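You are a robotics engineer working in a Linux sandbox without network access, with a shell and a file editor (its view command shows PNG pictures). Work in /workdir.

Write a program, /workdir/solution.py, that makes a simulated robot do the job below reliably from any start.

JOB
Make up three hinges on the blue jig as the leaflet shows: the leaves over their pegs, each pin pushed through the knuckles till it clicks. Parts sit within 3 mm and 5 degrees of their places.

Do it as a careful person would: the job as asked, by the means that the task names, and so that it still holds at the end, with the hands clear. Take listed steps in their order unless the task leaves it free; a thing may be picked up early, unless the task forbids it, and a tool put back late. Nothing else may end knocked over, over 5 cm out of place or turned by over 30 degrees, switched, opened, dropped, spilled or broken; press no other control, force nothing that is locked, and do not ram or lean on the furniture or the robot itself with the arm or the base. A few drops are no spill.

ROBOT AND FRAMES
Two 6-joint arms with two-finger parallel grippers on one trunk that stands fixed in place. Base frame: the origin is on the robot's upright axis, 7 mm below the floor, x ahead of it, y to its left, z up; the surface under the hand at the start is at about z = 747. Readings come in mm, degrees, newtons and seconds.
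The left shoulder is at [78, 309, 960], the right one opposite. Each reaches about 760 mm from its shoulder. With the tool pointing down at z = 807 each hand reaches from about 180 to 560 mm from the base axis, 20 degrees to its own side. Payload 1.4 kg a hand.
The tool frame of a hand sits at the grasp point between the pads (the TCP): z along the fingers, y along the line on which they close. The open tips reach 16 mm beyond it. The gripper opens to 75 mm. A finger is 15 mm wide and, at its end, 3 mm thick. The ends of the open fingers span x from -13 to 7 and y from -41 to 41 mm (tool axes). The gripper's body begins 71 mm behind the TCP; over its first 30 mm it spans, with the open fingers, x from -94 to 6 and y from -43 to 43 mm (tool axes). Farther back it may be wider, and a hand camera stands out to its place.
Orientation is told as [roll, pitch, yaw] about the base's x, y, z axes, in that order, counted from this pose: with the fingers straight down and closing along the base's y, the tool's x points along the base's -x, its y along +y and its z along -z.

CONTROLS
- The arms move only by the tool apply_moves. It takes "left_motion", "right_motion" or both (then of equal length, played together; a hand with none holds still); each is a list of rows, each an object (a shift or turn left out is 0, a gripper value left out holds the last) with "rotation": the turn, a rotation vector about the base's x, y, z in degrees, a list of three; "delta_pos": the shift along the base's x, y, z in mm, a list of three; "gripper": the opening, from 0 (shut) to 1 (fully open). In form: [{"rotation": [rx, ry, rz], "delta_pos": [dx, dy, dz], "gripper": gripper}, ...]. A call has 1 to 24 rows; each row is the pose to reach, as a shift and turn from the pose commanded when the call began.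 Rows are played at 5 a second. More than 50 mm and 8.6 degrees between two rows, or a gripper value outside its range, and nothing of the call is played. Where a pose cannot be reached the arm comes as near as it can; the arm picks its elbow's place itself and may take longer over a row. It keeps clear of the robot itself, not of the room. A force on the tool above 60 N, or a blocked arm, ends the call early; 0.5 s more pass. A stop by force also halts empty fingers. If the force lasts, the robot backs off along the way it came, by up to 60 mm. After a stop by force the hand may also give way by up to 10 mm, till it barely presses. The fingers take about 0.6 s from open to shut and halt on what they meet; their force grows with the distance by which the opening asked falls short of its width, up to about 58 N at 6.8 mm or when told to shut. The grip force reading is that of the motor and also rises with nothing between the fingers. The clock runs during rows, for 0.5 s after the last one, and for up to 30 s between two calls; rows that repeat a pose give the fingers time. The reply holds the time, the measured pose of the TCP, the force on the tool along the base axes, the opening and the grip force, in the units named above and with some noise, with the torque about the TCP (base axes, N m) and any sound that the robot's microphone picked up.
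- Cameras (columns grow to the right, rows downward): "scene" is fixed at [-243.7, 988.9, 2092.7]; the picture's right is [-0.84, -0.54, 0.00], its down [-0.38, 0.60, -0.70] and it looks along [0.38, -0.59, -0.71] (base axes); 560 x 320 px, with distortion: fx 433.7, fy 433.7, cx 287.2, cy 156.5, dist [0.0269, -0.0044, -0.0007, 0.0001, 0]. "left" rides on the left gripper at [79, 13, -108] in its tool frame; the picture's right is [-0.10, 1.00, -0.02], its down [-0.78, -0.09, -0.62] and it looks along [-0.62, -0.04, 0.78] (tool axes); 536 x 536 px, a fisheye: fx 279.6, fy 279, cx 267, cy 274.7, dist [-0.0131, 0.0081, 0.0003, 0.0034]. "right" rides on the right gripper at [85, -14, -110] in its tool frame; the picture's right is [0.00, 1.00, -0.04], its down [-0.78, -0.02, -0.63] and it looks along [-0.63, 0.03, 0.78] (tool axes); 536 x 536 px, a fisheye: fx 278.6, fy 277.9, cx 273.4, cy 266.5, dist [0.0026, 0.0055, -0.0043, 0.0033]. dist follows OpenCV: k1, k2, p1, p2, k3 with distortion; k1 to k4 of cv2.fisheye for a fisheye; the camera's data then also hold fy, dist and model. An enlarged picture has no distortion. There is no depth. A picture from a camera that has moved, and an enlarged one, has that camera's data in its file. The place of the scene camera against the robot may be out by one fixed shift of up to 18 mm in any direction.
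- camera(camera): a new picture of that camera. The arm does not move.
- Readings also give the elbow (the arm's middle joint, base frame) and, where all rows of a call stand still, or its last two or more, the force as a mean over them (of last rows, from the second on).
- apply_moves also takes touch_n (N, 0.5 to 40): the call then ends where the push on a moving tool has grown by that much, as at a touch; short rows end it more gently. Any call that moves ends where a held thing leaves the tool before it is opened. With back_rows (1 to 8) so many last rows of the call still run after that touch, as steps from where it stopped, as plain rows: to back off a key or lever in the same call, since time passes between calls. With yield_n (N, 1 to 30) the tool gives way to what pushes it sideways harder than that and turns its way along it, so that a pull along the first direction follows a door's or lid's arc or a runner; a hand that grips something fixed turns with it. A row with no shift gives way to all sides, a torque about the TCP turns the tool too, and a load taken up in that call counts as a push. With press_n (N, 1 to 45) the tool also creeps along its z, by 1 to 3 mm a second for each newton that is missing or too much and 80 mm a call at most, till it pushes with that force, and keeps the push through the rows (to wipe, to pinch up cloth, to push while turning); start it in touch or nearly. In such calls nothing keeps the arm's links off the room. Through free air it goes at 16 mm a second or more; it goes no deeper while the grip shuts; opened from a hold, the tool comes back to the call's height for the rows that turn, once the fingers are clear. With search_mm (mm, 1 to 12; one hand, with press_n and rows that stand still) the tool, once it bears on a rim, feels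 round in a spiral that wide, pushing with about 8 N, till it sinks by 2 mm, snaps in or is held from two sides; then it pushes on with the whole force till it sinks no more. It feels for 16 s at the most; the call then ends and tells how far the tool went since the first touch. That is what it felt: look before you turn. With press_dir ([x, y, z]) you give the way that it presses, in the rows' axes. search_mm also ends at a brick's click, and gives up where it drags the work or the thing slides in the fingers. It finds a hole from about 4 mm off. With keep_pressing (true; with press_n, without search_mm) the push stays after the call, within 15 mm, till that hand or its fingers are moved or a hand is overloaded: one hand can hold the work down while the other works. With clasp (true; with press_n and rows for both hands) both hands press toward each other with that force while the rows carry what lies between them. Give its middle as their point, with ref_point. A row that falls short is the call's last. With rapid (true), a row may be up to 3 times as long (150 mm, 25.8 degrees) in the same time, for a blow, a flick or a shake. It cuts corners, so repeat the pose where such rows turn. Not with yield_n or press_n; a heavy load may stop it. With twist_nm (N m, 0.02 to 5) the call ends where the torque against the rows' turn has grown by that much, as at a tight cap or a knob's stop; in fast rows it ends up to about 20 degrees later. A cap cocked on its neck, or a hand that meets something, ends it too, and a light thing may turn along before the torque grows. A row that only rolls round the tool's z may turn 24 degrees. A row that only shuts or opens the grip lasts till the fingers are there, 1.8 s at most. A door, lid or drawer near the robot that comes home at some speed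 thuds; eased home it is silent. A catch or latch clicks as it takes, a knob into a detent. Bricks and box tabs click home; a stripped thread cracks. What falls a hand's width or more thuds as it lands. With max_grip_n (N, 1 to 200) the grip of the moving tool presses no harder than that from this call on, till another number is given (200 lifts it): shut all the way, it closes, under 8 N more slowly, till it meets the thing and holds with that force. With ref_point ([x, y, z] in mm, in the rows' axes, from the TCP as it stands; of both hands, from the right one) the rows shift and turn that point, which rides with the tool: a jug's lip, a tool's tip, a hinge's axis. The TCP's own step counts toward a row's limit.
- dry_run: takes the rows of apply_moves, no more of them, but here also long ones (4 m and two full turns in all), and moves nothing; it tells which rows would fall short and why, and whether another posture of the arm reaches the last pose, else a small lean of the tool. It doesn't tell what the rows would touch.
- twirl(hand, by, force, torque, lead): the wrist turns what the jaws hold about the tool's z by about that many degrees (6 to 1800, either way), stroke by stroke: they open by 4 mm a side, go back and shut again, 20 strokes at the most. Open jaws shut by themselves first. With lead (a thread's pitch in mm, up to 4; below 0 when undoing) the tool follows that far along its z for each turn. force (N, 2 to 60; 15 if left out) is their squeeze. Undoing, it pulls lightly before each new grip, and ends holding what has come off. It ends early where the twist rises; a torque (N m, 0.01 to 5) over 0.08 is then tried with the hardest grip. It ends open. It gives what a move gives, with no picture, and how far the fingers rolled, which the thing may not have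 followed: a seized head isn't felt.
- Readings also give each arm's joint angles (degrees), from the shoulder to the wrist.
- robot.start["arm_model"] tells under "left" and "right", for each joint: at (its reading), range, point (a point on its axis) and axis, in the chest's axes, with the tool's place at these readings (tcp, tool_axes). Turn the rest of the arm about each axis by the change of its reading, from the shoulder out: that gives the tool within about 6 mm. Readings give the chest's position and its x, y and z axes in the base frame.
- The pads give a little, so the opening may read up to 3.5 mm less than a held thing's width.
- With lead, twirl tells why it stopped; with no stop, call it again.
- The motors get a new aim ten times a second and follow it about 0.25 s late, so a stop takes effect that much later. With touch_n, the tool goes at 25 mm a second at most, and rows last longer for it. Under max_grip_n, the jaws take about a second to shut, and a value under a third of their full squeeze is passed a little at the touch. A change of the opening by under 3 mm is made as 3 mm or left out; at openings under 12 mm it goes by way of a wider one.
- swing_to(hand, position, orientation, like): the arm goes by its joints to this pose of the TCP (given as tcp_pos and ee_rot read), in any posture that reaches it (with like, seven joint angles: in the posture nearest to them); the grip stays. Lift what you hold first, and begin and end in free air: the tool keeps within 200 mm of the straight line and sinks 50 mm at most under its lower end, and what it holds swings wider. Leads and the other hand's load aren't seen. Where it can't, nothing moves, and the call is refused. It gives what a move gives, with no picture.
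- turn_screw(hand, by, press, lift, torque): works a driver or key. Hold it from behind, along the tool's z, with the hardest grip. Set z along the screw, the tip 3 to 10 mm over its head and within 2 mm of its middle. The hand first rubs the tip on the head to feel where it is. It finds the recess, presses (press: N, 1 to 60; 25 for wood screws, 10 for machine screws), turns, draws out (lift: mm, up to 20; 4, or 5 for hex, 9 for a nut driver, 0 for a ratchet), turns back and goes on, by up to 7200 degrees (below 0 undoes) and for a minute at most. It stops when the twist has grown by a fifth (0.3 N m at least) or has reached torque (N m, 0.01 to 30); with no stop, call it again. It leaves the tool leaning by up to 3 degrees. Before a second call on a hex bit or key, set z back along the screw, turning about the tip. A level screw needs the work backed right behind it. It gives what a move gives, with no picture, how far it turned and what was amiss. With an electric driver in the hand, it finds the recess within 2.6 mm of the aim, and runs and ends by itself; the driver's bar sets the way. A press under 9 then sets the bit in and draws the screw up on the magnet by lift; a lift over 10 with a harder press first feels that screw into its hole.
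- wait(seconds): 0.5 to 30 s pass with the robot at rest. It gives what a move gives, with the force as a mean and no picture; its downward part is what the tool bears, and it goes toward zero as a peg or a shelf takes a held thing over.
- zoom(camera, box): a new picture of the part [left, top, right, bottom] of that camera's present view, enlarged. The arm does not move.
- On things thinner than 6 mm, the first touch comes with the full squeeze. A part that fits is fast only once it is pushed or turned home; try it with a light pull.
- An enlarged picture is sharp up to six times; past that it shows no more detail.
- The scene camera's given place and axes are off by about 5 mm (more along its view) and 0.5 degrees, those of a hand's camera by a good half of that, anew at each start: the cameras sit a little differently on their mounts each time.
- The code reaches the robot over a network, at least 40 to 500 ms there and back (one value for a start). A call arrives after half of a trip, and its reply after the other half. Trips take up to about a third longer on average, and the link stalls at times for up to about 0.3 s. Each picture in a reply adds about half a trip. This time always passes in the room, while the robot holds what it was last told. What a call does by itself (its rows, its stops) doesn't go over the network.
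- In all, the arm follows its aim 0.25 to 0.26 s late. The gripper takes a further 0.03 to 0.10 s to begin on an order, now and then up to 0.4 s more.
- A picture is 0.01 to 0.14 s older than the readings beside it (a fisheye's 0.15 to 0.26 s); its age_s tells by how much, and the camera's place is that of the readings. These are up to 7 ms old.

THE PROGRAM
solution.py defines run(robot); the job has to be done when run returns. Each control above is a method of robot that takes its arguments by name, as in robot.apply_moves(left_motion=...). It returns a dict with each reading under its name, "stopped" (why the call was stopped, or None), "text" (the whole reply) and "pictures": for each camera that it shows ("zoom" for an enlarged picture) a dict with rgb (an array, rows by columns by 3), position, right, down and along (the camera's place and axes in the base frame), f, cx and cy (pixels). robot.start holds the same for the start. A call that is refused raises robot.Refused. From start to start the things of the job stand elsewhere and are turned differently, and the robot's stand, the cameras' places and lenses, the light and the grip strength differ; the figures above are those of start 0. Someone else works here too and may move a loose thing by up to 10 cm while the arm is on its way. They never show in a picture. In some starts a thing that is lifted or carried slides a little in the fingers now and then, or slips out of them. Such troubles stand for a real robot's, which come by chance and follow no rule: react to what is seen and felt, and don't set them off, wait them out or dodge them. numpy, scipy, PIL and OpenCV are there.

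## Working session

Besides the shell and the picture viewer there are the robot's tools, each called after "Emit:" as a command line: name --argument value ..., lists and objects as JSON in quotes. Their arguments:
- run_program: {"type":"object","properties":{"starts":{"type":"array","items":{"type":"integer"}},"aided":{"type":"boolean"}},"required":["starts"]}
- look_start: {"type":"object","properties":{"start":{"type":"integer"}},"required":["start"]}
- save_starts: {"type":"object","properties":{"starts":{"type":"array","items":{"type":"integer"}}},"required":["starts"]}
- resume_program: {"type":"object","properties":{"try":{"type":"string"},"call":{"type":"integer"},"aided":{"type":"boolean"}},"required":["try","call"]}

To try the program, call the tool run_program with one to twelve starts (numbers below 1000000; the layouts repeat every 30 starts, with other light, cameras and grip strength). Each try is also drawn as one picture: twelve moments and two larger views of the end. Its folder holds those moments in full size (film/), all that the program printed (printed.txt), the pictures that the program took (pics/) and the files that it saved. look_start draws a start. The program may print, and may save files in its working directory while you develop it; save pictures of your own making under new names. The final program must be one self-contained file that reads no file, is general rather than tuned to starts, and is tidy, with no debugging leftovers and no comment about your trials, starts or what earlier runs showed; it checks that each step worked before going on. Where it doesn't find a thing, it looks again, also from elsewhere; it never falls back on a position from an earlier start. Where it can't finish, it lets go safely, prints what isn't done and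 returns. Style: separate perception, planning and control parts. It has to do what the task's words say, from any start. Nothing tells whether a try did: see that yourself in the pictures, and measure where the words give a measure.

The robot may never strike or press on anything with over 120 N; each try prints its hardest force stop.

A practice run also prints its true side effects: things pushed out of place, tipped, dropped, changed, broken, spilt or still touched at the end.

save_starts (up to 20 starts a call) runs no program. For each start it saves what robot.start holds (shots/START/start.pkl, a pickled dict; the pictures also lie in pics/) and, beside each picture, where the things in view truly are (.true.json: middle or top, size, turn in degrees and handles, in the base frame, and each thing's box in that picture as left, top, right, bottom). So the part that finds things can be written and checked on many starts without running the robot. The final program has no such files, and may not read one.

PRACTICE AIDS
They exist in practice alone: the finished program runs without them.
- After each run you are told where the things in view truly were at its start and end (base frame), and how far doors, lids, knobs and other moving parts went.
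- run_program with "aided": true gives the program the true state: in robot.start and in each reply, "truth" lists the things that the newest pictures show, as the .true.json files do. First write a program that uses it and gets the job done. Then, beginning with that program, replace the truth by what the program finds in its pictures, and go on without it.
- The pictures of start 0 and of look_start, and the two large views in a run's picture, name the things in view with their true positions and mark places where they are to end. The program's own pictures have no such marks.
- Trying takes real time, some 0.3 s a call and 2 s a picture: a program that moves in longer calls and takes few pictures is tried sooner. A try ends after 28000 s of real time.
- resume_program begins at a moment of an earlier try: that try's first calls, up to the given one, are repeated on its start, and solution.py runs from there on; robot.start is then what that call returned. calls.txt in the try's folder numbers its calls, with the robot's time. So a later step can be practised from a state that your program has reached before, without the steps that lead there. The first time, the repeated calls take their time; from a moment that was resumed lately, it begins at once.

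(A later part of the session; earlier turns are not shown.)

```bash
cd /workdir && ls && wc -l src/*.py && ls runs | tail -20 && cat tools/build.sh && cat dev/inject.py
```

```text
dev
pics
runs
shots
solution.py
src
start0
tools
   18 src/00_head.py
  106 src/10_geom.py
  142 src/20_solids.py
   95 src/30_parts.py
  211 src/40_view.py
   59 src/45_calib.py
  135 src/50_find.py
  236 src/60_plan.py
  106 src/70_arm.py
  141 src/75_scout.py
  350 src/80_job.py
 1599 total
013_start10
013_start4
013_start7
013_start8
013_start9
014_start10
015_start10
015_start14
015_start3
015_start4
015_start5
015_start9
016_start1
016_start11
016_start12
016_start13
016_start15
016_start16
016_start2
016_start6
#!/bin/sh
# usage: build.sh [extra files]
cd /workdir; cat src/*.py "$@" > solution.py; python -c "import ast;ast.parse(open('solution.py').read())"


# ---------------- fault injection (development only)
_rng=[None]; _left={TWO:2,ONE:2,PIN:2}
_play=Arm.play
def _play2(self,commands):
    job=_JOB[0] if _JOB else None
    if _rng[0] is None: _rng[0]=np.random.default_rng(int(abs(self.lens.rgb.sum()))%100000)
    if job and job.hold is not None and self.gap>3 and len(commands)>5 and np.linalg.norm((commands[-1]-self.command)[:2,3])>60 and _left[job.kind]>0 and not job.bench.proud and _rng[0].random()<0.6:
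        _left[job.kind]-=1; k=_rng[0].integers(1,min(len(commands),22)-1); batch=commands[:k+2]
        steps=[step_between(self.command,T).tolist() for T in batch]
        rows=[{"delta_pos":s[:3],"rotation":s[3:],"gripper":0.0 if i<k else (self.gap+5)/FULL_GAP} for i,s in enumerate(steps)]
        self.note(self.call(self.robot.apply_moves,**{f"{self.side}_motion":rows})); self.command=batch[-1]
        _play(self,[self.command]*3)
        raise Mishap('INJECTED drop')
    _play(self,commands)
Arm.play=_play2
```

```bash
cd /workdir && cat src/00_head.py src/10_geom.py src/20_solids.py src/30_parts.py
```

```text
"""Make up three hinges on the blue jig: two-knuckle leaves, one-knuckle leaves, then pins.

Lengths are in mm and angles in degrees; poses are 4x4 matrices.  The file has four parts:
geometry (arm and part models), perception, planning and control.
"""
import contextlib
import copy
import functools
import itertools
import re

import cv2
import numpy as np
from scipy.optimize import least_squares
from scipy.spatial import ConvexHull
from scipy.spatial.transform import Rotation


# ======================================================================================
# Geometry: poses and the arms
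# ======================================================================================

def rot(axis, degrees):
    """Rotation about the coordinate axis 'x', 'y' or 'z'."""
    c, s = np.cos(np.radians(degrees)), np.sin(np.radians(degrees))
    i, j = {"x": (1, 2), "y": (2, 0), "z": (0, 1)}[axis]
    R = np.eye(3)
    R[i, i], R[i, j], R[j, i], R[j, j] = c, -s, s, c
    return R


def pose(R=np.eye(3), p=(0.0, 0.0, 0.0)):
    T = np.eye(4)
    T[:3, :3], T[:3, 3] = R, p
    return T


def shift(x=0.0, y=0.0, z=0.0):
    return pose(p=(x, y, z))


def flat(x, y, z, yaw):
    return pose(rot("z", yaw), (x, y, z))


def inv(T):
    return pose(T[:3, :3].T, -T[:3, :3].T @ T[:3, 3])


def apply(T, points):
    return np.asarray(points, float) @ T[:3, :3].T + T[:3, 3]


def turn(vector):
    return cv2.Rodrigues(np.radians(np.asarray(vector, float)))[0]


def turn_vector(R):
    return Rotation.from_matrix(R).as_rotvec(degrees=True)


def nudged(T, step):
    """T shifted by step[:3] and turned about its own origin by step[3:], in the parent's axes."""
    return pose(turn(step[3:6]) @ T[:3, :3], T[:3, 3] + step[:3])


def step_between(A, B):
    """The step for which nudged(A, step) is B."""
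    return np.r_[B[:3, 3] - A[:3, 3], turn_vector(B[:3, :3] @ A[:3, :3].T)]


def heading(T):
    return np.degrees(np.arctan2(T[1, 0], T[0, 0]))


def tilt(T):
    return np.degrees(np.arccos(np.clip(T[2, 2], -1, 1)))


def wrap(degrees):
    return (degrees + 180.0) % 360.0 - 180.0


def unit(v):
    return v / (np.linalg.norm(v, axis=-1, keepdims=True) + 1e-12)


SIDES = {"left": 1.0, "right": -1.0}
FINGERS_DOWN = np.diag([-1.0, 1.0, -1.0])
SHOULDER_X, SHOULDER_Y, SHOULDER_Z, SHOULDER_OUT = 60.0, 300.0, 960.0, 20.0
UPPER_ARM, FOREARM, FOREARM_BEND, WRIST = 264.0, 252.24, 13.76, 74.0
WRIST_TO_TCP = np.array([44.0, 0.0, 166.3])


def shoulder(side):
    return np.array([SHOULDER_X, SHOULDER_Y * SIDES[side], SHOULDER_Z])


def forward(q, side):
    """Tool pose for six joint angles, counted alike for both arms."""
    slopes = np.radians([q[1], q[1] + q[2] - FOREARM_BEND, q[1] + q[2] + q[3]])
    links = np.array([UPPER_ARM, FOREARM, WRIST])
    wrist = np.array([SHOULDER_OUT + links @ np.sin(slopes), 0.0, links @ np.cos(slopes)])
    swing = rot("z", q[0])
    R = swing @ rot("y", q[1] + q[2] + q[3] - 180) @ rot("x", q[4]) @ rot("z", q[5]) @ FINGERS_DOWN
    return pose(R, shoulder(side) + swing @ wrist + R @ WRIST_TO_TCP)


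def joints(T, side):
    """Joint angles for a tool pose; the arm is straight for one that lies beyond its length."""
    wrist = T[:3, 3] - T[:3, :3] @ WRIST_TO_TCP - shoulder(side)
    swing = np.arctan2(wrist[1], wrist[0])
    M = rot("z", -np.degrees(swing)) @ T[:3, :3] @ FINGERS_DOWN
    lean = np.arctan2(M[0, 2], M[2, 2])
    out = np.hypot(wrist[0], wrist[1]) - SHOULDER_OUT + WRIST * np.sin(lean)
    up = wrist[2] + WRIST * np.cos(lean)
    cosine = (out ** 2 + up ** 2 - UPPER_ARM ** 2 - FOREARM ** 2) / (2 * UPPER_ARM * FOREARM)
    bend = np.arccos(min(max(cosine, -1.0), 1.0))
    lift = np.arctan2(out, up) - np.arctan2(FOREARM * np.sin(bend), UPPER_ARM + FOREARM * np.cos(bend))
    elbow = bend + np.radians(FOREARM_BEND)
    return np.degrees([swing, lift, elbow, lean + np.pi - lift - elbow,
                       -np.arcsin(np.clip(M[1, 2], -1, 1)), np.arctan2(M[1, 0], M[1, 1])])


# ======================================================================================
# Geometry: shapes.  Each solid gives points on its edges, and tells what it hides.
# ======================================================================================

def along_line(a, b, spacing):
    n = max(1, int(round(np.linalg.norm(b - a) / spacing)))
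    return a + np.outer((np.arange(n) + 0.5) / n, b - a), np.tile(unit(b - a), (n, 1))


def stacked(pieces):
    return tuple(np.concatenate(column) for column in zip(*pieces))


class Block:
    """A convex solid with flat faces."""

    SKIN = 0.12

    def __init__(self, corners):
        self.corners = np.asarray(corners, float)
        hull = ConvexHull(self.corners)
        self.planes = np.unique(hull.equations.round(6), axis=0)
        self.centre = self.corners.mean(0)
        self.radius = np.linalg.norm(self.corners - self.centre, axis=1).max()
        self.creases = []
        for i, others in enumerate(hull.neighbors):
            for j in others[others > i]:
                if hull.equations[i, :3] @ hull.equations[j, :3] < 0.9999:
                    a, b = sorted(set(hull.simplices[i]) & set(hull.simplices[j]))
                    self.creases.append((a, b, hull.equations[[i, j]]))
        self.creases.sort(key=lambda crease: crease[:2])

    def edges(self, eye, spacing):
        """Points, directions and an 'is part of the outline' flag of the edges that face the eye."""
        pieces = []
        for a, b, faces in self.creases:
            facing = faces @ np.r_[eye, 1.0] > 0
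            if facing.any():
                points, directions = along_line(self.corners[a], self.corners[b], spacing)
                pieces.append((points, directions, np.full(len(points), not facing.all())))
        return pieces

    def hides(self, eye, points, margin=0.0):
        """Which lines of sight pass through the solid, grown by the margin."""
        sight = points - eye
        towards = self.centre - eye
        near = towards @ towards - (unit(sight) @ towards) ** 2 < (self.radius + 2 * margin) ** 2
        hidden = np.zeros(len(points), bool)
        if near.any():
            outside = self.planes @ np.r_[eye, 1.0] + self.SKIN - margin
            rate = sight[near] @ self.planes[:, :3].T
            rate[np.abs(rate) < 1e-9] = 1e-9
            crossing = -outside / rate
            enter = np.where(rate < 0, crossing, 0.0).max(1)
            leave = np.where(rate > 0, crossing, 1.0).min(1)
            hidden[near] = enter < leave
        return hidden


class Bulk(Block):
    """A solid that is only roughly known: it hides things but offers no edges."""

    def edges(self, eye, spacing):
        return []


def box(xs, ys, zs, solid=Block):
    return solid(list(itertools.product(xs, ys, zs)))


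class Ring:
    """A circle on a face: the rim of a hole or of a screw head."""

    def __init__(self, centre, axis, radius):
        self.centre, self.radius = np.asarray(centre, float), radius
        self.across = np.delete(np.eye(3), axis, 0)

    def points(self, n):
        angle = (np.arange(n) + 0.5) * 2 * np.pi / n
        return (self.centre + self.radius * np.c_[np.cos(angle), np.sin(angle)] @ self.across,
                np.c_[-np.sin(angle), np.cos(angle)] @ self.across)

    def edges(self, eye, spacing):
        points, directions = self.points(max(8, int(8 * self.radius / spacing)))
        return [(points, directions, np.ones(len(points), bool))]

    def hides(self, eye, points, margin=0.0):
        return np.zeros(len(points), bool)


class Round(Block):
    """A convex turned solid along a coordinate axis; the profile lists (position, radius)."""

    def __init__(self, origin, axis, profile):
        self.axis = np.eye(3)[axis]
        self.rings = [Ring(np.asarray(origin) + t * self.axis, axis, r) for t, r in profile]
        self.slopes = [(r1 - r0) / (t1 - t0) for (t0, r0), (t1, r1) in zip(profile, profile[1:])]
        super().__init__(np.concatenate([ring.points(20)[0] for ring in self.rings]))

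    def edges(self, eye, spacing):
        pieces = []
        for low, high, slope in zip(self.rings, self.rings[1:], self.slopes):
            height = (eye - low.centre) @ self.axis
            radial = eye - low.centre - height * self.axis
            cosine = (low.radius + slope * height) / np.linalg.norm(radial)
            if abs(cosine) < 1:
                for sine in np.sqrt(1 - cosine ** 2) * np.array([-1, 1]):
                    out = cosine * unit(radial) + sine * np.cross(self.axis, unit(radial))
                    points, directions = along_line(low.centre + low.radius * out,
                                                    high.centre + high.radius * out, spacing)
                    pieces.append((points, directions, np.ones(len(points), bool)))
        for k, ring in enumerate(self.rings):
            points, directions, _ = ring.edges(eye, spacing)[0]
            out = unit(points - ring.centre)
            normals = [-self.axis] + [out - slope * self.axis for slope in self.slopes] + [self.axis]
            before, after = (((eye - points) * n).sum(1) > 0 for n in normals[k:k + 2])
            keep = before | after if k in (0, len(self.slopes)) else before != after
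            pieces.append((points[keep], directions[keep], (before != after)[keep]))
        return pieces


class Shape:
    """A rigid thing made of solids, drawn at some scale."""

    def __init__(self, solids, spacing, glossy=False, scale=1.0):
        self.solids, self.spacing, self.glossy, self.scale = solids, spacing, glossy, scale

    def scaled(self, scale):
        return Shape(self.solids, self.spacing, self.glossy, scale)

    def hides(self, eye, points, margin=0.0):
        eye, points = eye / self.scale, points / self.scale
        return np.any([solid.hides(eye, points, margin) for solid in self.solids], axis=0)

    def edges(self, eye):
        points, directions, outline = stacked([piece for solid in self.solids
                                               for piece in solid.edges(eye / self.scale, self.spacing)])
        points = points * self.scale
        seen = ~self.hides(eye, points)
        return points[seen], directions[seen], outline[seen]


# ======================================================================================
# Geometry: the parts, at nominal size.  A leaf's origin lies under the middle of the hinge
# axis, which is x; the jig's lies on its middle pad; a pin's lies on its shoulder.
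# ======================================================================================

TWO, ONE, PIN = "two-knuckle leaf", "one-knuckle leaf", "hinge pin"
STEPS = (TWO, ONE, PIN)  # the order of the leaflet

LEAF_HALF, PLATE_INNER, PLATE_OUTER, PLATE = 35.0, 6.12, 34.94, 2.33
KNUCKLE, BORE, HOLE, PEG_Y, PEG_HEIGHT = 5.49, 3.11, 2.48, 22.05, 7.5
PLATE_SIDE = {TWO: 1.0, ONE: -1.0}
PEG_X = {TWO: 23.0, ONE: 12.88}
KNUCKLE_SPANS = {TWO: [(-LEAF_HALF, -12.48), (12.48, LEAF_HALF)], ONE: [(-11.62, 11.62)]}
HEAD, HEAD_LENGTH, PIN_LENGTH = 5.47, 12.2, 68.8
PIN_SHANK = [(0.0, 2.69), (66.1, 2.69), (PIN_LENGTH, 1.4)]
PIN_HEAD = [(-HEAD_LENGTH, 3.67), (-9.55, HEAD), (0.0, HEAD)]
STATION_Y = {"left": 96.55, "middle": 0.0, "right": -96.55}
JIG_X, JIG_HALF, PAD_FOOT, TABLE = (-42.0, 45.05), 143.05, -14.6, -23.55
FINGER_END, FINGER_FRONT, FINGER_BACK, FULL_GAP = 15.15, 5.5, -6.0, 75.0


def leaf_solids(kind, y=0.0):
    side = PLATE_SIDE[kind]
    solids = [box((-LEAF_HALF, LEAF_HALF), (y + side * PLATE_INNER, y + side * PLATE_OUTER), (0, PLATE))]
    solids += [Ring((x, y + side * PEG_Y, PLATE), 2, HOLE) for x in (-PEG_X[kind], PEG_X[kind])]
    for span in KNUCKLE_SPANS[kind]:
        solids.append(Round((0, y, KNUCKLE), 0, [(x, KNUCKLE) for x in span]))
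        solids.append(box((span[0] - 0.2, span[1] + 0.2), (y + side, y + side * 6.4), (-0.2, PLATE + 0.2), Bulk))
        solids += [Ring((x, y, KNUCKLE), 0, BORE) for x in span]
    return solids


def jig_solids():
    solids = [box(JIG_X, (-JIG_HALF, JIG_HALF), (TABLE, PAD_FOOT))]
    solids += [Ring((x, y, PAD_FOOT + 0.15), 2, 2.68) for x in (-35.8, 35.8) for y in (-136.05, 136.05)]
    for y in STATION_Y.values():
        solids.append(box((-28.3, 28.2), (y - 29.2, y + 29.2), (PAD_FOOT, 0)))
        solids += [Round((sign * PEG_X[kind], y + PLATE_SIDE[kind] * PEG_Y, 0), 2,
                         [(0, 2.26), (3.0, 2.26), (PEG_HEIGHT, 0.81)])
                   for kind in (TWO, ONE) for sign in (-1, 1)]
    return solids


def hand_shape(gap):
    """The fingers and the gripper's body in the tool frame."""
    def finger(side, *levels):
        return [(x, side * (gap / 2 + y), z) for z, xs, ys in levels for x in xs for y in ys]

    solids = [box((-94, 7), (-50, 50), (-110, -52), Bulk), box((-80, -10), (-32, 32), (-260, -100), Bulk)]
    for side in (-1, 1):
        solids.append(Block(finger(side, (FINGER_END, (FINGER_BACK, FINGER_FRONT), (0.16, 2.92)),
                                   (-10.0, (-27.8, 5.2), (0.3, 7.6)))))
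        solids.append(Bulk(finger(side, (-9.5, (-28.5, 6), (-0.2, 8)), (-56, (-75, 7), (0, 32)))))
    return Shape(solids, 0.6)


JIG = Shape(jig_solids(), 2.0)
SHAPES = {TWO: Shape(leaf_solids(TWO), 1.2), ONE: Shape(leaf_solids(ONE), 1.2),
          # the head counts threefold: it is what tells a pin from any other bright strip
          PIN: Shape([Round((0, 0, 0), 0, PIN_SHANK)] + 3 * [Round((0, 0, 0), 0, PIN_HEAD)], 1.0, glossy=True)}
EXTENT = {TWO: ((-LEAF_HALF, LEAF_HALF), (-KNUCKLE, PLATE_OUTER), (0, 2 * KNUCKLE)),
          ONE: ((-LEAF_HALF, LEAF_HALF), (-PLATE_OUTER, KNUCKLE), (0, 2 * KNUCKLE)),
          PIN: ((-HEAD_LENGTH, PIN_LENGTH), (-HEAD, HEAD), (-HEAD, HEAD))}
FACES = {kind: [(x, side * y, PLATE) for x in range(-30, 31, 10) for y in (10, 16, 28, 32)]
         for kind, side in PLATE_SIDE.items()}
FACES[PIN] = [(x, 0, 0) for x in range(-8, 65, 3)]
CENTRES = {kind: (0, side * (PLATE_INNER + PLATE_OUTER) / 2, PLATE) for kind, side in PLATE_SIDE.items()}
CENTRES[PIN] = ((PIN_LENGTH - HEAD_LENGTH) / 2, 0, 0)


class Part:
    """A leaf or a pin at some pose."""

    def __init__(self, kind, T, scale):
        self.kind, self.pose, self.scale = kind, T, scale

    @property
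    def corners(self):
        return apply(self.pose, self.scale * np.array(list(itertools.product(*EXTENT[self.kind]))))

    @property
    def centre(self):
        """The pose moved to the middle of the plate or of the pin."""
        return self.pose @ shift(*self.scale * np.array(CENTRES[self.kind]))

    @property
    def middle(self):
        return self.centre[:3, 3]

    def is_like(self, other):
        """Whether the two lie so much alike that they must be one and the same thing."""
        return (self.kind == other.kind and np.linalg.norm((self.middle - other.middle)[:2]) < 15
                and abs(wrap(heading(self.pose) - heading(other.pose))) < 12)
```

```bash
cd /workdir && cat src/40_view.py src/45_calib.py src/50_find.py
```

```text
# ======================================================================================
# Perception: pictures, and fitting shapes to their edges
# ======================================================================================

LENS_HALF_ANGLE = 59.0
EDGE_ERROR = 0.5  # pixels
GAMMA = 2.2  # edges are placed in linear light, where blur does not move them


def greyness(colours):
    """1 for the colour of steel, 0 for that of the table, the racks or the jig."""
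    warmth = np.log((colours[..., 0] + 8) / (colours[..., 1:].min(-1) + 8))
    return np.clip(np.minimum(0.45 - warmth, warmth + 0.3) / 0.15, 0, 1)


class Picture:
    """One picture with its lens.  Points are given in the camera's own axes."""

    def __init__(self, data):
        self.rgb = np.asarray(data["rgb"], np.float32)
        self.light = cv2.GaussianBlur((self.rgb + 8.0) ** GAMMA, (0, 0), 0.7)
        tone = self.light[::2] ** (0.5 / GAMMA)
        self.grain = max(0.25, 2.0 * np.median(np.linalg.norm(np.diff(tone, axis=0), axis=2)))
        self.size = np.array(self.rgb.shape[1::-1])
        self.heed = np.ones(self.rgb.shape[:2], np.float32)  # how much an edge counts at each pixel
        self.focal = np.array([data["f"], data.get("fy", data["f"])])
        self.middle = np.array([data["cx"], data["cy"]]) - 0.5
        self.fisheye = np.asarray(data["dist"], float) if data.get("model") == "fisheye" else None
        axes = np.c_[data["right"], data["down"], data["along"]]
        self.read_pose = pose(Rotation.from_matrix(axes).as_matrix(), data["position"])

    def round_steel(self):
        """The same picture, in which only edges beside something grey count."""
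        other = copy.copy(self)
        other.heed = 0.15 + 0.85 * cv2.dilate(greyness(cv2.GaussianBlur(self.rgb, (0, 0), 0.8)), np.ones((5, 5)))
        return other

    def project(self, points):
        if self.fisheye is None:
            return points[..., :2] / np.maximum(points[..., 2:], 1e-6) * self.focal + self.middle
        out = np.hypot(points[..., 0], points[..., 1]) + 1e-9
        angle = np.arctan2(out, points[..., 2])
        bent = angle * np.polyval(np.r_[self.fisheye[::-1], 1.0], np.minimum(angle, 1.3) ** 2)
        return points[..., :2] * (bent / out)[..., None] * self.focal + self.middle

    def shows(self, points, border=4):
        pixels = self.project(points)
        inside = ((pixels > border) & (pixels < self.size - 1 - border)).all(-1)
        return inside & (unit(points)[..., 2] > np.cos(np.radians(LENS_HALF_ANGLE)))

    def frame(self, points):
        """A square box [left, top, right, bottom] of the picture round these points."""
        pixels = self.project(points)
        half = int(np.clip(np.ptp(pixels, axis=0).max() / 2 + 14, 48, 200))
        middle = np.clip((pixels.min(0) + pixels.max(0)) / 2, half, self.size - half).astype(int)
        return np.r_[middle - half, middle + half].tolist()

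    @staticmethod
    def sample(image, pixels):
        return cv2.remap(image, pixels.astype(np.float32), None, cv2.INTER_LINEAR,
                         borderMode=cv2.BORDER_REPLICATE)

    def edges_near(self, pixels, normals, reach, glossy):
        """Offsets along the normals and weights (0 to 1) of the clearest edges within reach.

        On glossy things only sharp edges count, not the soft flanks of a highlight.
        """
        reach += 2 * glossy
        steps = np.arange(-reach - 2, reach + 3)
        lines = pixels[:, None] + steps[:, None] * normals[:, None]
        beside = (normals[:, ::-1] * [1, -1])[:, None]
        left, centre, right = (self.sample(self.light, lines + k * beside) for k in (-1.5, 0, 1.5))
        profile = (left + centre + right) / 3
        slope = np.linalg.norm(profile[:, 2:] - profile[:, :-2], axis=2)
        if glossy:
            slope = slope - 0.9 * cv2.blur(slope, (9, 1))
        sideways = np.linalg.norm((left - right)[:, 2:-2], axis=2) / 1.5
        before, here, after = slope[:, :-2], slope[:, 1:-1], slope[:, 2:]
        strength = np.where((here > before) & (here >= after), np.maximum((1 + glossy) * here - sideways, 0), 0.0)
        strength *= 0.5 / GAMMA * profile[:, 2:-2].mean(2) ** (0.5 / GAMMA - 1)
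        offset = steps[2:-2] + 0.5 * (before - after) / np.minimum(before - 2 * here + after, -1e-6)
        best = np.argsort(-strength, axis=1)[:, :2 + reach // 4]
        strength = np.take_along_axis(strength, best, 1)
        offset = np.where(strength > 0, np.take_along_axis(offset, best, 1), 0.0)
        heed = np.take_along_axis(self.sample(self.heed, lines[:, 2:-2]), best, 1)
        return offset, heed * strength ** 2 / (strength ** 2 + self.grain ** 2)


class Outline:
    """The visible edge points of a shape at pose T, and the picture's edges near them."""

    def __init__(self, picture, shape, T, covers):
        points, directions, outline = shape.edges(inv(T)[:3, 3])
        seen = picture.shows(apply(T, points))
        for cover, place, margin in covers:
            seen &= ~cover.hides(inv(place)[:3, 3], apply(inv(place) @ T, points), margin)
        self.picture, self.glossy, self.share, self.points = picture, shape.glossy, seen.mean(), points[seen]
        self.weights = np.where(outline[seen], 1.0, 0.4)
        there = apply(T, self.points)
        self.pixels = picture.project(there)
        flow = np.stack([picture.project(there + 0.01 * axis) - self.pixels for axis in T[:3, :3].T], 1) / 0.01
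        self.normals = unit(np.einsum("nij,ni->nj", flow, directions[seen]))[:, ::-1] * [1, -1]
        gain = np.einsum("nij,nj->ni", flow, self.normals)
        self.jacobian = np.c_[gain, np.radians(np.cross(self.points, gain))]
        self.offsets = self.clarity = None

    def measure(self, reach):
        self.offsets, self.clarity = self.picture.edges_near(self.pixels, self.normals, reach, self.glossy)

    def support(self, step, width):
        """How well each edge point is matched after the step."""
        miss = self.offsets - (self.jacobian @ step)[:, None]
        return (self.clarity * np.exp(-0.5 * (miss / width) ** 2)).max(1)

    def search(self, spread, reach):
        """The step, within the spread, that puts the most points on edges (annealed sampling)."""
        random = np.random.default_rng(0)
        some = random.permutation(len(self.points))[:300]
        jacobian, weights = self.jacobian[some] @ spread, self.weights[some] / self.weights[some].sum()
        miss = np.arange(-reach - 3, reach + 3.25, 0.5)[:, None] - self.offsets[some, None]
        trials = np.r_[np.zeros((1, 6)), random.normal(size=(1199, 6))]
        for width in np.geomspace(max(1.0, reach / 7), 0.9, 6):
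            table = (self.clarity[some, None] * np.exp(-0.5 * (miss / width) ** 2)).max(2)
            cells = np.clip(2 * (trials @ jacobian.T + reach + 3) + 0.5, 0, table.shape[1] - 1).astype(int)
            merit = table[np.arange(len(some)), cells] @ weights - 0.003 * (trials ** 2).sum(1)
            best = trials[np.argsort(-merit)[:24]]
            jitter = np.linalg.cholesky(np.linalg.inv(jacobian.T * weights @ jacobian * 5 / width ** 2 + 4 * np.eye(6)))
            trials = np.r_[best, np.repeat(best, 24, 0) + random.normal(size=(576, 6)) @ jitter.T]
        return spread @ best[0]

    def settle(self, drift, prior, width):
        """Robust least squares step and its information; drift is the way already gone from the guess."""
        step, rows = np.zeros(6), np.arange(len(self.points))
        trust = min(1.0, 150 / len(rows)) / EDGE_ERROR ** 2
        for scale in np.geomspace(width, 0.8, 5):
            miss = self.offsets - (self.jacobian @ step)[:, None]
            weight = self.clarity / (1 + (miss / scale) ** 2) ** 2
            nearest = weight.argmax(1)
            weighted = self.jacobian.T * weight[rows, nearest] * self.weights ** 2 * trust
            information = weighted @ self.jacobian + prior
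            step = np.linalg.solve(information, weighted @ self.offsets[rows, nearest] - prior @ drift)
        return step, information


class Fit:
    """A shape fitted to a picture from a guess of its pose in the camera's axes.

    slack is the guess's uncertainty: three shifts and three turns in the shape's own axes, then
    its distance from the camera.  covers lists (shape, pose, margin) of things that may hide it.
    share is the part of its edges that is in view, and score the part of those that is matched.
    """

    def __init__(self, picture, shape, guess, slack, covers=()):
        ray = np.r_[unit(inv(guess)[:3, 3]) * slack[6], 0, 0, 0]
        variance = np.diag(np.square(slack[:6])) + np.outer(ray, ray)
        self.pose, self.score, self.share, self.doubt = guess, 0.0, 0.0, np.sqrt(np.diag(variance))
        for width in (None, 2.5, 1.2):
            outline = Outline(picture, shape, self.pose, covers)
            if len(outline.points) < 25:
                return
            if width is None:
                spread = np.linalg.cholesky(variance)
                sway = np.percentile(np.linalg.norm(outline.jacobian @ spread, axis=1), 80)
                reach = int(np.clip(2.5 * sway, 4, 60))
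                outline.measure(reach)
                step = outline.search(spread, reach)
            else:
                outline.measure(int(2 * width + 1))
                drift = step_between(np.eye(4), inv(guess) @ self.pose)
                step, information = outline.settle(drift, np.linalg.inv(variance), width)
            self.pose = self.pose @ nudged(np.eye(4), step)
        self.score, self.share = np.average(outline.support(step, 1.0), weights=outline.weights), outline.share
        self.doubt = np.sqrt(np.diag(np.linalg.inv(information)))


class Sight:
    """A picture, with the pose of its camera in the room and the hand that hides part of it."""

    def __init__(self, picture, camera, hand, scale):
        self.picture, self.camera, self.hand, self.scale = picture, camera, hand, scale

    def fit(self, shape, guess, slack, others=(), rounds=2):
        """The best fit of a shape near a guess of its pose in the room; others are parts that may hide it."""
        covers = [(SHAPES[part.kind].scaled(self.scale), inv(self.camera) @ part.pose, 0.8) for part in others]
        best, start = None, inv(self.camera) @ guess
        for narrowing in np.geomspace(1.0, 0.5, rounds):
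            fit = Fit(self.picture, shape.scaled(self.scale), start, narrowing * np.array(slack), [self.hand] + covers)
            if best is None or fit.score > best.score + 0.005:
                best, start = fit, fit.pose
        best.pose = self.camera @ best.pose
        return best

    def round_steel(self):
        return Sight(self.picture.round_steel(), self.camera, self.hand, self.scale)

    def shows_well(self, points):
        return self.picture.shows(apply(inv(self.camera), points), border=30).all()

    def colours_at(self, points):
        return Picture.sample(self.picture.rgb, self.picture.project(apply(inv(self.camera), points))[None])[0]

    def top_view(self, origin, size, cell):
        """The picture as it falls on a level plane from the origin on, and where it is not hidden."""
        xs, ys = np.mgrid[0:size[0]:cell, 0:size[1]:cell]
        points = apply(inv(self.camera), np.dstack([xs, ys, np.zeros_like(xs)]) + origin)
        hand, to_tool = self.hand[0], inv(self.hand[1])
        hidden = hand.hides(to_tool[:3, 3], apply(to_tool, points.reshape(-1, 3)), 1.5).reshape(xs.shape)
        colours = Picture.sample(cv2.GaussianBlur(self.picture.rgb, (0, 0), 0.8), self.picture.project(points))
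        return colours, self.picture.shows(points) & ~hidden


# ======================================================================================
# Perception: where the hands truly are.  The joints read off by some degrees and give
# under their load; sightings of the fixed jig tell by how much, and the parts' scale.
# ======================================================================================

ERROR_SPREAD = np.array([3.0] * 6 + [0.7] * 6 + [2.0] * 4 + [1.0] * 6)
USUAL_POSTURE = np.array([0.0, 45.0, 70.0, 45.0, 0.0, 0.0])
SIGHTING_SPREAD = np.array([0.8, 0.8, 0.8, 0.25, 0.25, 0.25])
USUAL_SCALE = 1.05


def true_tool(q, errors, side):
    """Tool pose for the joint readings q, given the joints' offsets, gains and sags and two shifts."""
    upper, fore, wrist = np.sin(np.radians([q[1], q[1] + q[2] - FOREARM_BEND, q[1:4].sum()]))
    hand = forward(np.r_[0.0, q[1:]], side)[:3, :3] @ [0.1, 0.0, 1.0]
    wrist = 0.6 * wrist + 0.4 * hand[0]
    loads = np.array([0.55 * upper + 0.35 * fore + 0.1 * wrist, 0.8 * fore + 0.2 * wrist, wrist, -hand[1]])
    angles = q + errors[:6] + errors[6:12] * (q - USUAL_POSTURE) / 50 + np.r_[0.0, errors[12:16] * loads, 0.0]
    return shift(*errors[16:19]) @ forward(angles, side) @ shift(*errors[19:22])


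class Calibration:
    def __init__(self):
        self.errors = {side: np.zeros(len(ERROR_SPREAD)) for side in SIDES}
        self.mounts = {}  # the tool's pose in its camera's axes
        self.jig, self.scale, self.sightings = None, USUAL_SCALE, []

    def true(self, reading, side):
        return true_tool(joints(reading, side), self.errors[side], side)

    def reading(self, T, side):
        """What the arm reads when its tool is truly at T."""
        wanted = joints(T, side)
        q = wanted
        for _ in range(3):
            q = q + wanted - joints(true_tool(q, self.errors[side], side), side)
        return forward(q, side)

    def add(self, side, reading, seen, weight):
        """Take in the jig's pose as seen by a hand's camera, and fit everything anew."""
        self.sightings.append((side, joints(reading, side), seen[:3, :3], seen[:3, 3] / self.scale, weight))
        jig = reading @ inv(self.mounts[side]) @ seen if self.jig is None else self.jig
        start = np.r_[jig[:3, 3], heading(jig), self.scale, np.ravel(list(self.errors.values()))]
        self.jig, self.scale, self.errors = self.unpack(least_squares(self.misfit, start, x_scale="jac", ftol=1e-4).x)

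    @staticmethod
    def unpack(values):
        return flat(*values[:4]), values[4], dict(zip(SIDES, values[5:].reshape(2, -1)))

    def misfit(self, values):
        jig, scale, errors = self.unpack(values)
        rows = [[(scale - USUAL_SCALE) / 0.05]] + [error / ERROR_SPREAD for error in errors.values()]
        for side, q, R, p, weight in self.sightings:
            seen = jig @ inv(pose(R, p * scale)) @ self.mounts[side]
            miss = step_between(true_tool(q, errors[side], side), seen) * weight / SIGHTING_SPREAD
            rows.append(miss / (1 + miss @ miss / 12) ** 0.33)
        return np.concatenate(rows)


# ======================================================================================
# Perception: finding the jig and the loose parts
# ======================================================================================

POOR_FIT, FAIR_FIT, CLEAR_FIT = 0.5, 0.6, 0.73
JIG_SLACK, FINE_SLACK = (1.5, 1.2, 1.2, 0.3, 0.3, 0.3, 0), (0.25, 0.25, 0.25, 0.05, 0.05, 0.05, 0)
SEATED_SLACK = {TWO: (1.5, 1.5, 2, 4, 3, 2, 1), ONE: (1.5, 1.5, 2, 4, 3, 2, 1), PIN: (3, 0.7, 0.4, 0.01, 0.3, 0.3, 0)}
CLOSE_SLACK = {TWO: (2, 2, 1.5, 1.5, 1.5, 1.5, 4), ONE: (2, 2, 1.5, 1.5, 1.5, 1.5, 4), PIN: (2, 1.5, 1.5, 0.01, 1, 1.5, 4)}
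SLIP_SLACK = {TWO: (4, 2, 3, 4, 10, 3, 2), ONE: (4, 2, 3, 4, 10, 3, 2), PIN: (4, 1.5, 3, 0.01, 10, 3, 2)}


def find_jig(sight, height):
    """The fit of the jig, found as a blue oblong near the given height, or None."""
    origin, cell = np.array([150.0, -650.0, height]), 2.0
    colours, seen = sight.top_view(origin, (750, 1300), cell)
    red, green, blue = np.moveaxis(colours, 2, 0)
    mask = ((blue > 1.15 * red + 3) & (green > red) & seen).astype(np.uint8)
    mask = cv2.morphologyEx(cv2.medianBlur(mask, 3), cv2.MORPH_CLOSE, np.ones((5, 5)))
    eye, fits = sight.camera[:3, 3], []
    for contour in cv2.findContours(mask, cv2.RETR_EXTERNAL, cv2.CHAIN_APPROX_SIMPLE)[0]:
        corners = origin + np.c_[cv2.boxPoints(cv2.minAreaRect(contour))[:, ::-1] * cell, np.zeros(4)]
        short, long = sorted(np.diff(corners[:3], axis=0), key=np.linalg.norm)
        growth = (np.linalg.norm(long) + cell) / (2 * JIG_HALF * sight.scale)
        if 0.75 < growth < 1.3 and 55 < np.linalg.norm(short) < 150:
            middle = eye + (corners.mean(0) - eye) / growth + [0, 0, -PAD_FOOT * sight.scale]
            guess = flat(*middle, np.degrees(np.arctan(-long[0] / (long[1] + 1e-9))))
            fits += [sight.fit(JIG, guess @ pose(rot("x", roll)), (4, 5, 4, 2, 3, 2, 6), rounds=4) for roll in (0, -3, 3)]
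    return max((fit for fit in fits if fit.score > 0.48 and fit.share > 0.6), key=lambda fit: fit.score, default=None)


def grey_patches(colours, seen, cell, oblongs, yaws):
    """Where a grey figure made of oblongs (start, end, width) lies in a top view: (x, y, yaw), best first."""
    tone = np.sqrt(colours + 8.0)
    slope_x, slope_y = cv2.Sobel(tone, -1, 0, 1) / 4, cv2.Sobel(tone, -1, 1, 0) / 4
    grey = greyness(colours) * seen
    length, width = 2 * max(oblong[1] for oblong in oblongs), max(oblong[2] for oblong in oblongs)
    half = int(np.hypot(length, width) / 2 / cell) + 2
    xs, ys = np.mgrid[-half:half + 1, -half:half + 1] * cell

    def sum_over(image, weights):
        return cv2.filter2D(image.astype(np.float32), -1, weights.astype(np.float32))

    def clarity(slope, other):
        excess = np.maximum(slope - 1.5 * other, 0) ** 2 * seen
        return excess / (excess + 0.5)

    merits = []
    for yaw in yaws:
        cos, sin = rot("z", yaw)[:2, 0].tolist()
        along, across = xs * cos + ys * sin, np.abs(ys * cos - xs * sin)
        lengthwise, crosswise = (np.sqrt((slope_x * a + slope_y * b) ** 2 @ np.ones(3, np.float32))
                                 for a, b in ((cos, sin), (-sin, cos)))
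        sides = sum(np.exp(-((across - w / 2) / cell) ** 2) * (along > a) * (along < b) for a, b, w in oblongs)
        ends = sum(1.5 * np.exp(-((along - x) / cell) ** 2) * (across < w / 2) for *span, w in oblongs for x in span)
        inside = sum((along > a) * (along < b) * (across < (w - cell) / 2) for a, b, w in oblongs)
        edges = sum_over(clarity(crosswise, lengthwise), sides) + sum_over(clarity(lengthwise, crosswise), ends)
        merits.append(edges / (sides + ends).sum() * (0.1 + 0.9 * sum_over(grey, inside / inside.sum())))
    merit, best, found = np.max(merits, 0), np.argmax(merits, 0), []
    while merit.max() > 0.2 and len(found) < 14:
        row, column = np.unravel_index(merit.argmax(), merit.shape)
        yaw = float(yaws[best[row, column]])
        found.append((row * cell, column * cell, yaw))
        taken = cv2.boxPoints(((float(column), float(row)), ((width + 10) / cell, 1.3 * length / cell), -yaw))
        cv2.fillConvexPoly(merit, taken.round().astype(np.int32), 0.0)
    return found


def readings(centre, pins, scale, rolls=(0,)):
    """The parts that an oblong with this centre might be."""
    return [Part(kind, centre @ pose(rot("z", yaw) @ rot("x", roll)) @ shift(*-scale * np.array(CENTRES[kind])), scale)
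            for kind in ((PIN,) if pins else (TWO, ONE)) for yaw in (0, 180) for roll in rolls]


def best_match(sight, guesses, slack, rounds, others=()):
    """The score and the fitted part for the guess that suits the picture best."""
    matches = []
    for guess in guesses:
        fit = sight.fit(SHAPES[guess.kind], guess.pose, slack, others, rounds)
        grey = greyness(sight.colours_at(apply(fit.pose, sight.scale * np.array(FACES[guess.kind])))).mean()
        score = fit.score * min(1.0, 0.4 + grey) * min(1.0, 0.4 + fit.share)
        matches.append((score, Part(guess.kind, fit.pose, sight.scale)))
    return max(matches, key=lambda match: match[0])


def gleams(sight, pin):
    """Whether the pin is brighter than what lies on either side of it."""
    left, middle, right = (sight.colours_at(apply(pin.pose @ shift(y=y), FACES[PIN])).min(1) + 8 for y in (-5, 0, 5))
    return min(np.median(middle / left), np.median(middle / right)) > 1.1


def spot_parts(sight, middle, reach, pins):
    """What look like pins, or else leaves, within reach of a point at about its height, clearest first."""
    scale, cell, origin = sight.scale, 1.1 if pins else 1.5, middle - [reach, reach, 0]
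    if pins:
        neck = -CENTRES[PIN][0]
        oblongs = [(neck - HEAD_LENGTH, neck, 2 * HEAD), (neck, neck + PIN_LENGTH, 2 * PIN_SHANK[0][1])]
        yaws, slack = np.arange(-180, 180, 4.0), np.array((3, 1, 1, 0.01, 1, 2, 3))
    else:
        oblongs = [(-LEAF_HALF, LEAF_HALF, PLATE_OUTER - PLATE_INNER)]
        yaws, slack = np.arange(-90, 90, 4.0), np.array((2, 2.5, 1, 3, 3, 2, 8))
    colours, seen = sight.top_view(origin, (2 * reach, 2 * reach), cell)
    sight, matches = sight.round_steel(), []
    for x, y, yaw in grey_patches(colours, seen, cell, np.array(oblongs) * scale, yaws):
        part = best_match(sight, readings(flat(*(origin + [x, y, 0]), yaw), pins, scale), slack, 1)[1]
        matches.append(best_match(sight, [part], 0.6 * slack, 1))
    return [part for score, part in sorted(matches, key=lambda match: -match[0])
            if score > 0.38 and (not pins or gleams(sight, part) and sight.shows_well(part.corners))]


def levelled(sight, T, height):
    """The pose T laid level at this height, on the same line of sight."""
    eye = sight.camera[:3, 3]
    return flat(*eye + (T[:3, 3] - eye) * (height - eye[2]) / (T[2, 3] - eye[2]), heading(T))


def identify(sight, guess, pads):
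    """The part that an enlarged picture shows where one is guessed to be, however it lies, or None.

    pads is the height of the jig's pads: things lie a little below it, or on the jig a little above.
    """
    pins = guess.kind == PIN
    spin = 0.01 if pins else 1.0
    match = best_match(sight, [guess], (3, 3, 2, spin, 1, 2, 4), 3)
    if match[0] < CLEAR_FIT:
        if pins:
            guesses = [part for height in (-19, -12, -6, 5) for x in (-5, 5)
                       for part in readings(levelled(sight, guess.centre, pads + height) @ shift(x), pins, sight.scale)]
            rough = best_match(sight, guesses, (4, 2, 1, spin, 2, 2, 2), 2)[1]
        else:
            guesses = readings(guess.centre, pins, sight.scale, (0, 180))
            rough = best_match(sight.round_steel(), guesses, (3, 3, 2, 12, 8, 3, 8), 4)[1]
        match = max(match, best_match(sight, [rough], (1, 1, 1, 4 * spin, 3, 1, 4), 3), key=lambda match: match[0])
    return match[1] if match[0] > (FAIR_FIT + POOR_FIT) / 2 and abs(match[1].middle[2] - pads) < 32 else None
```

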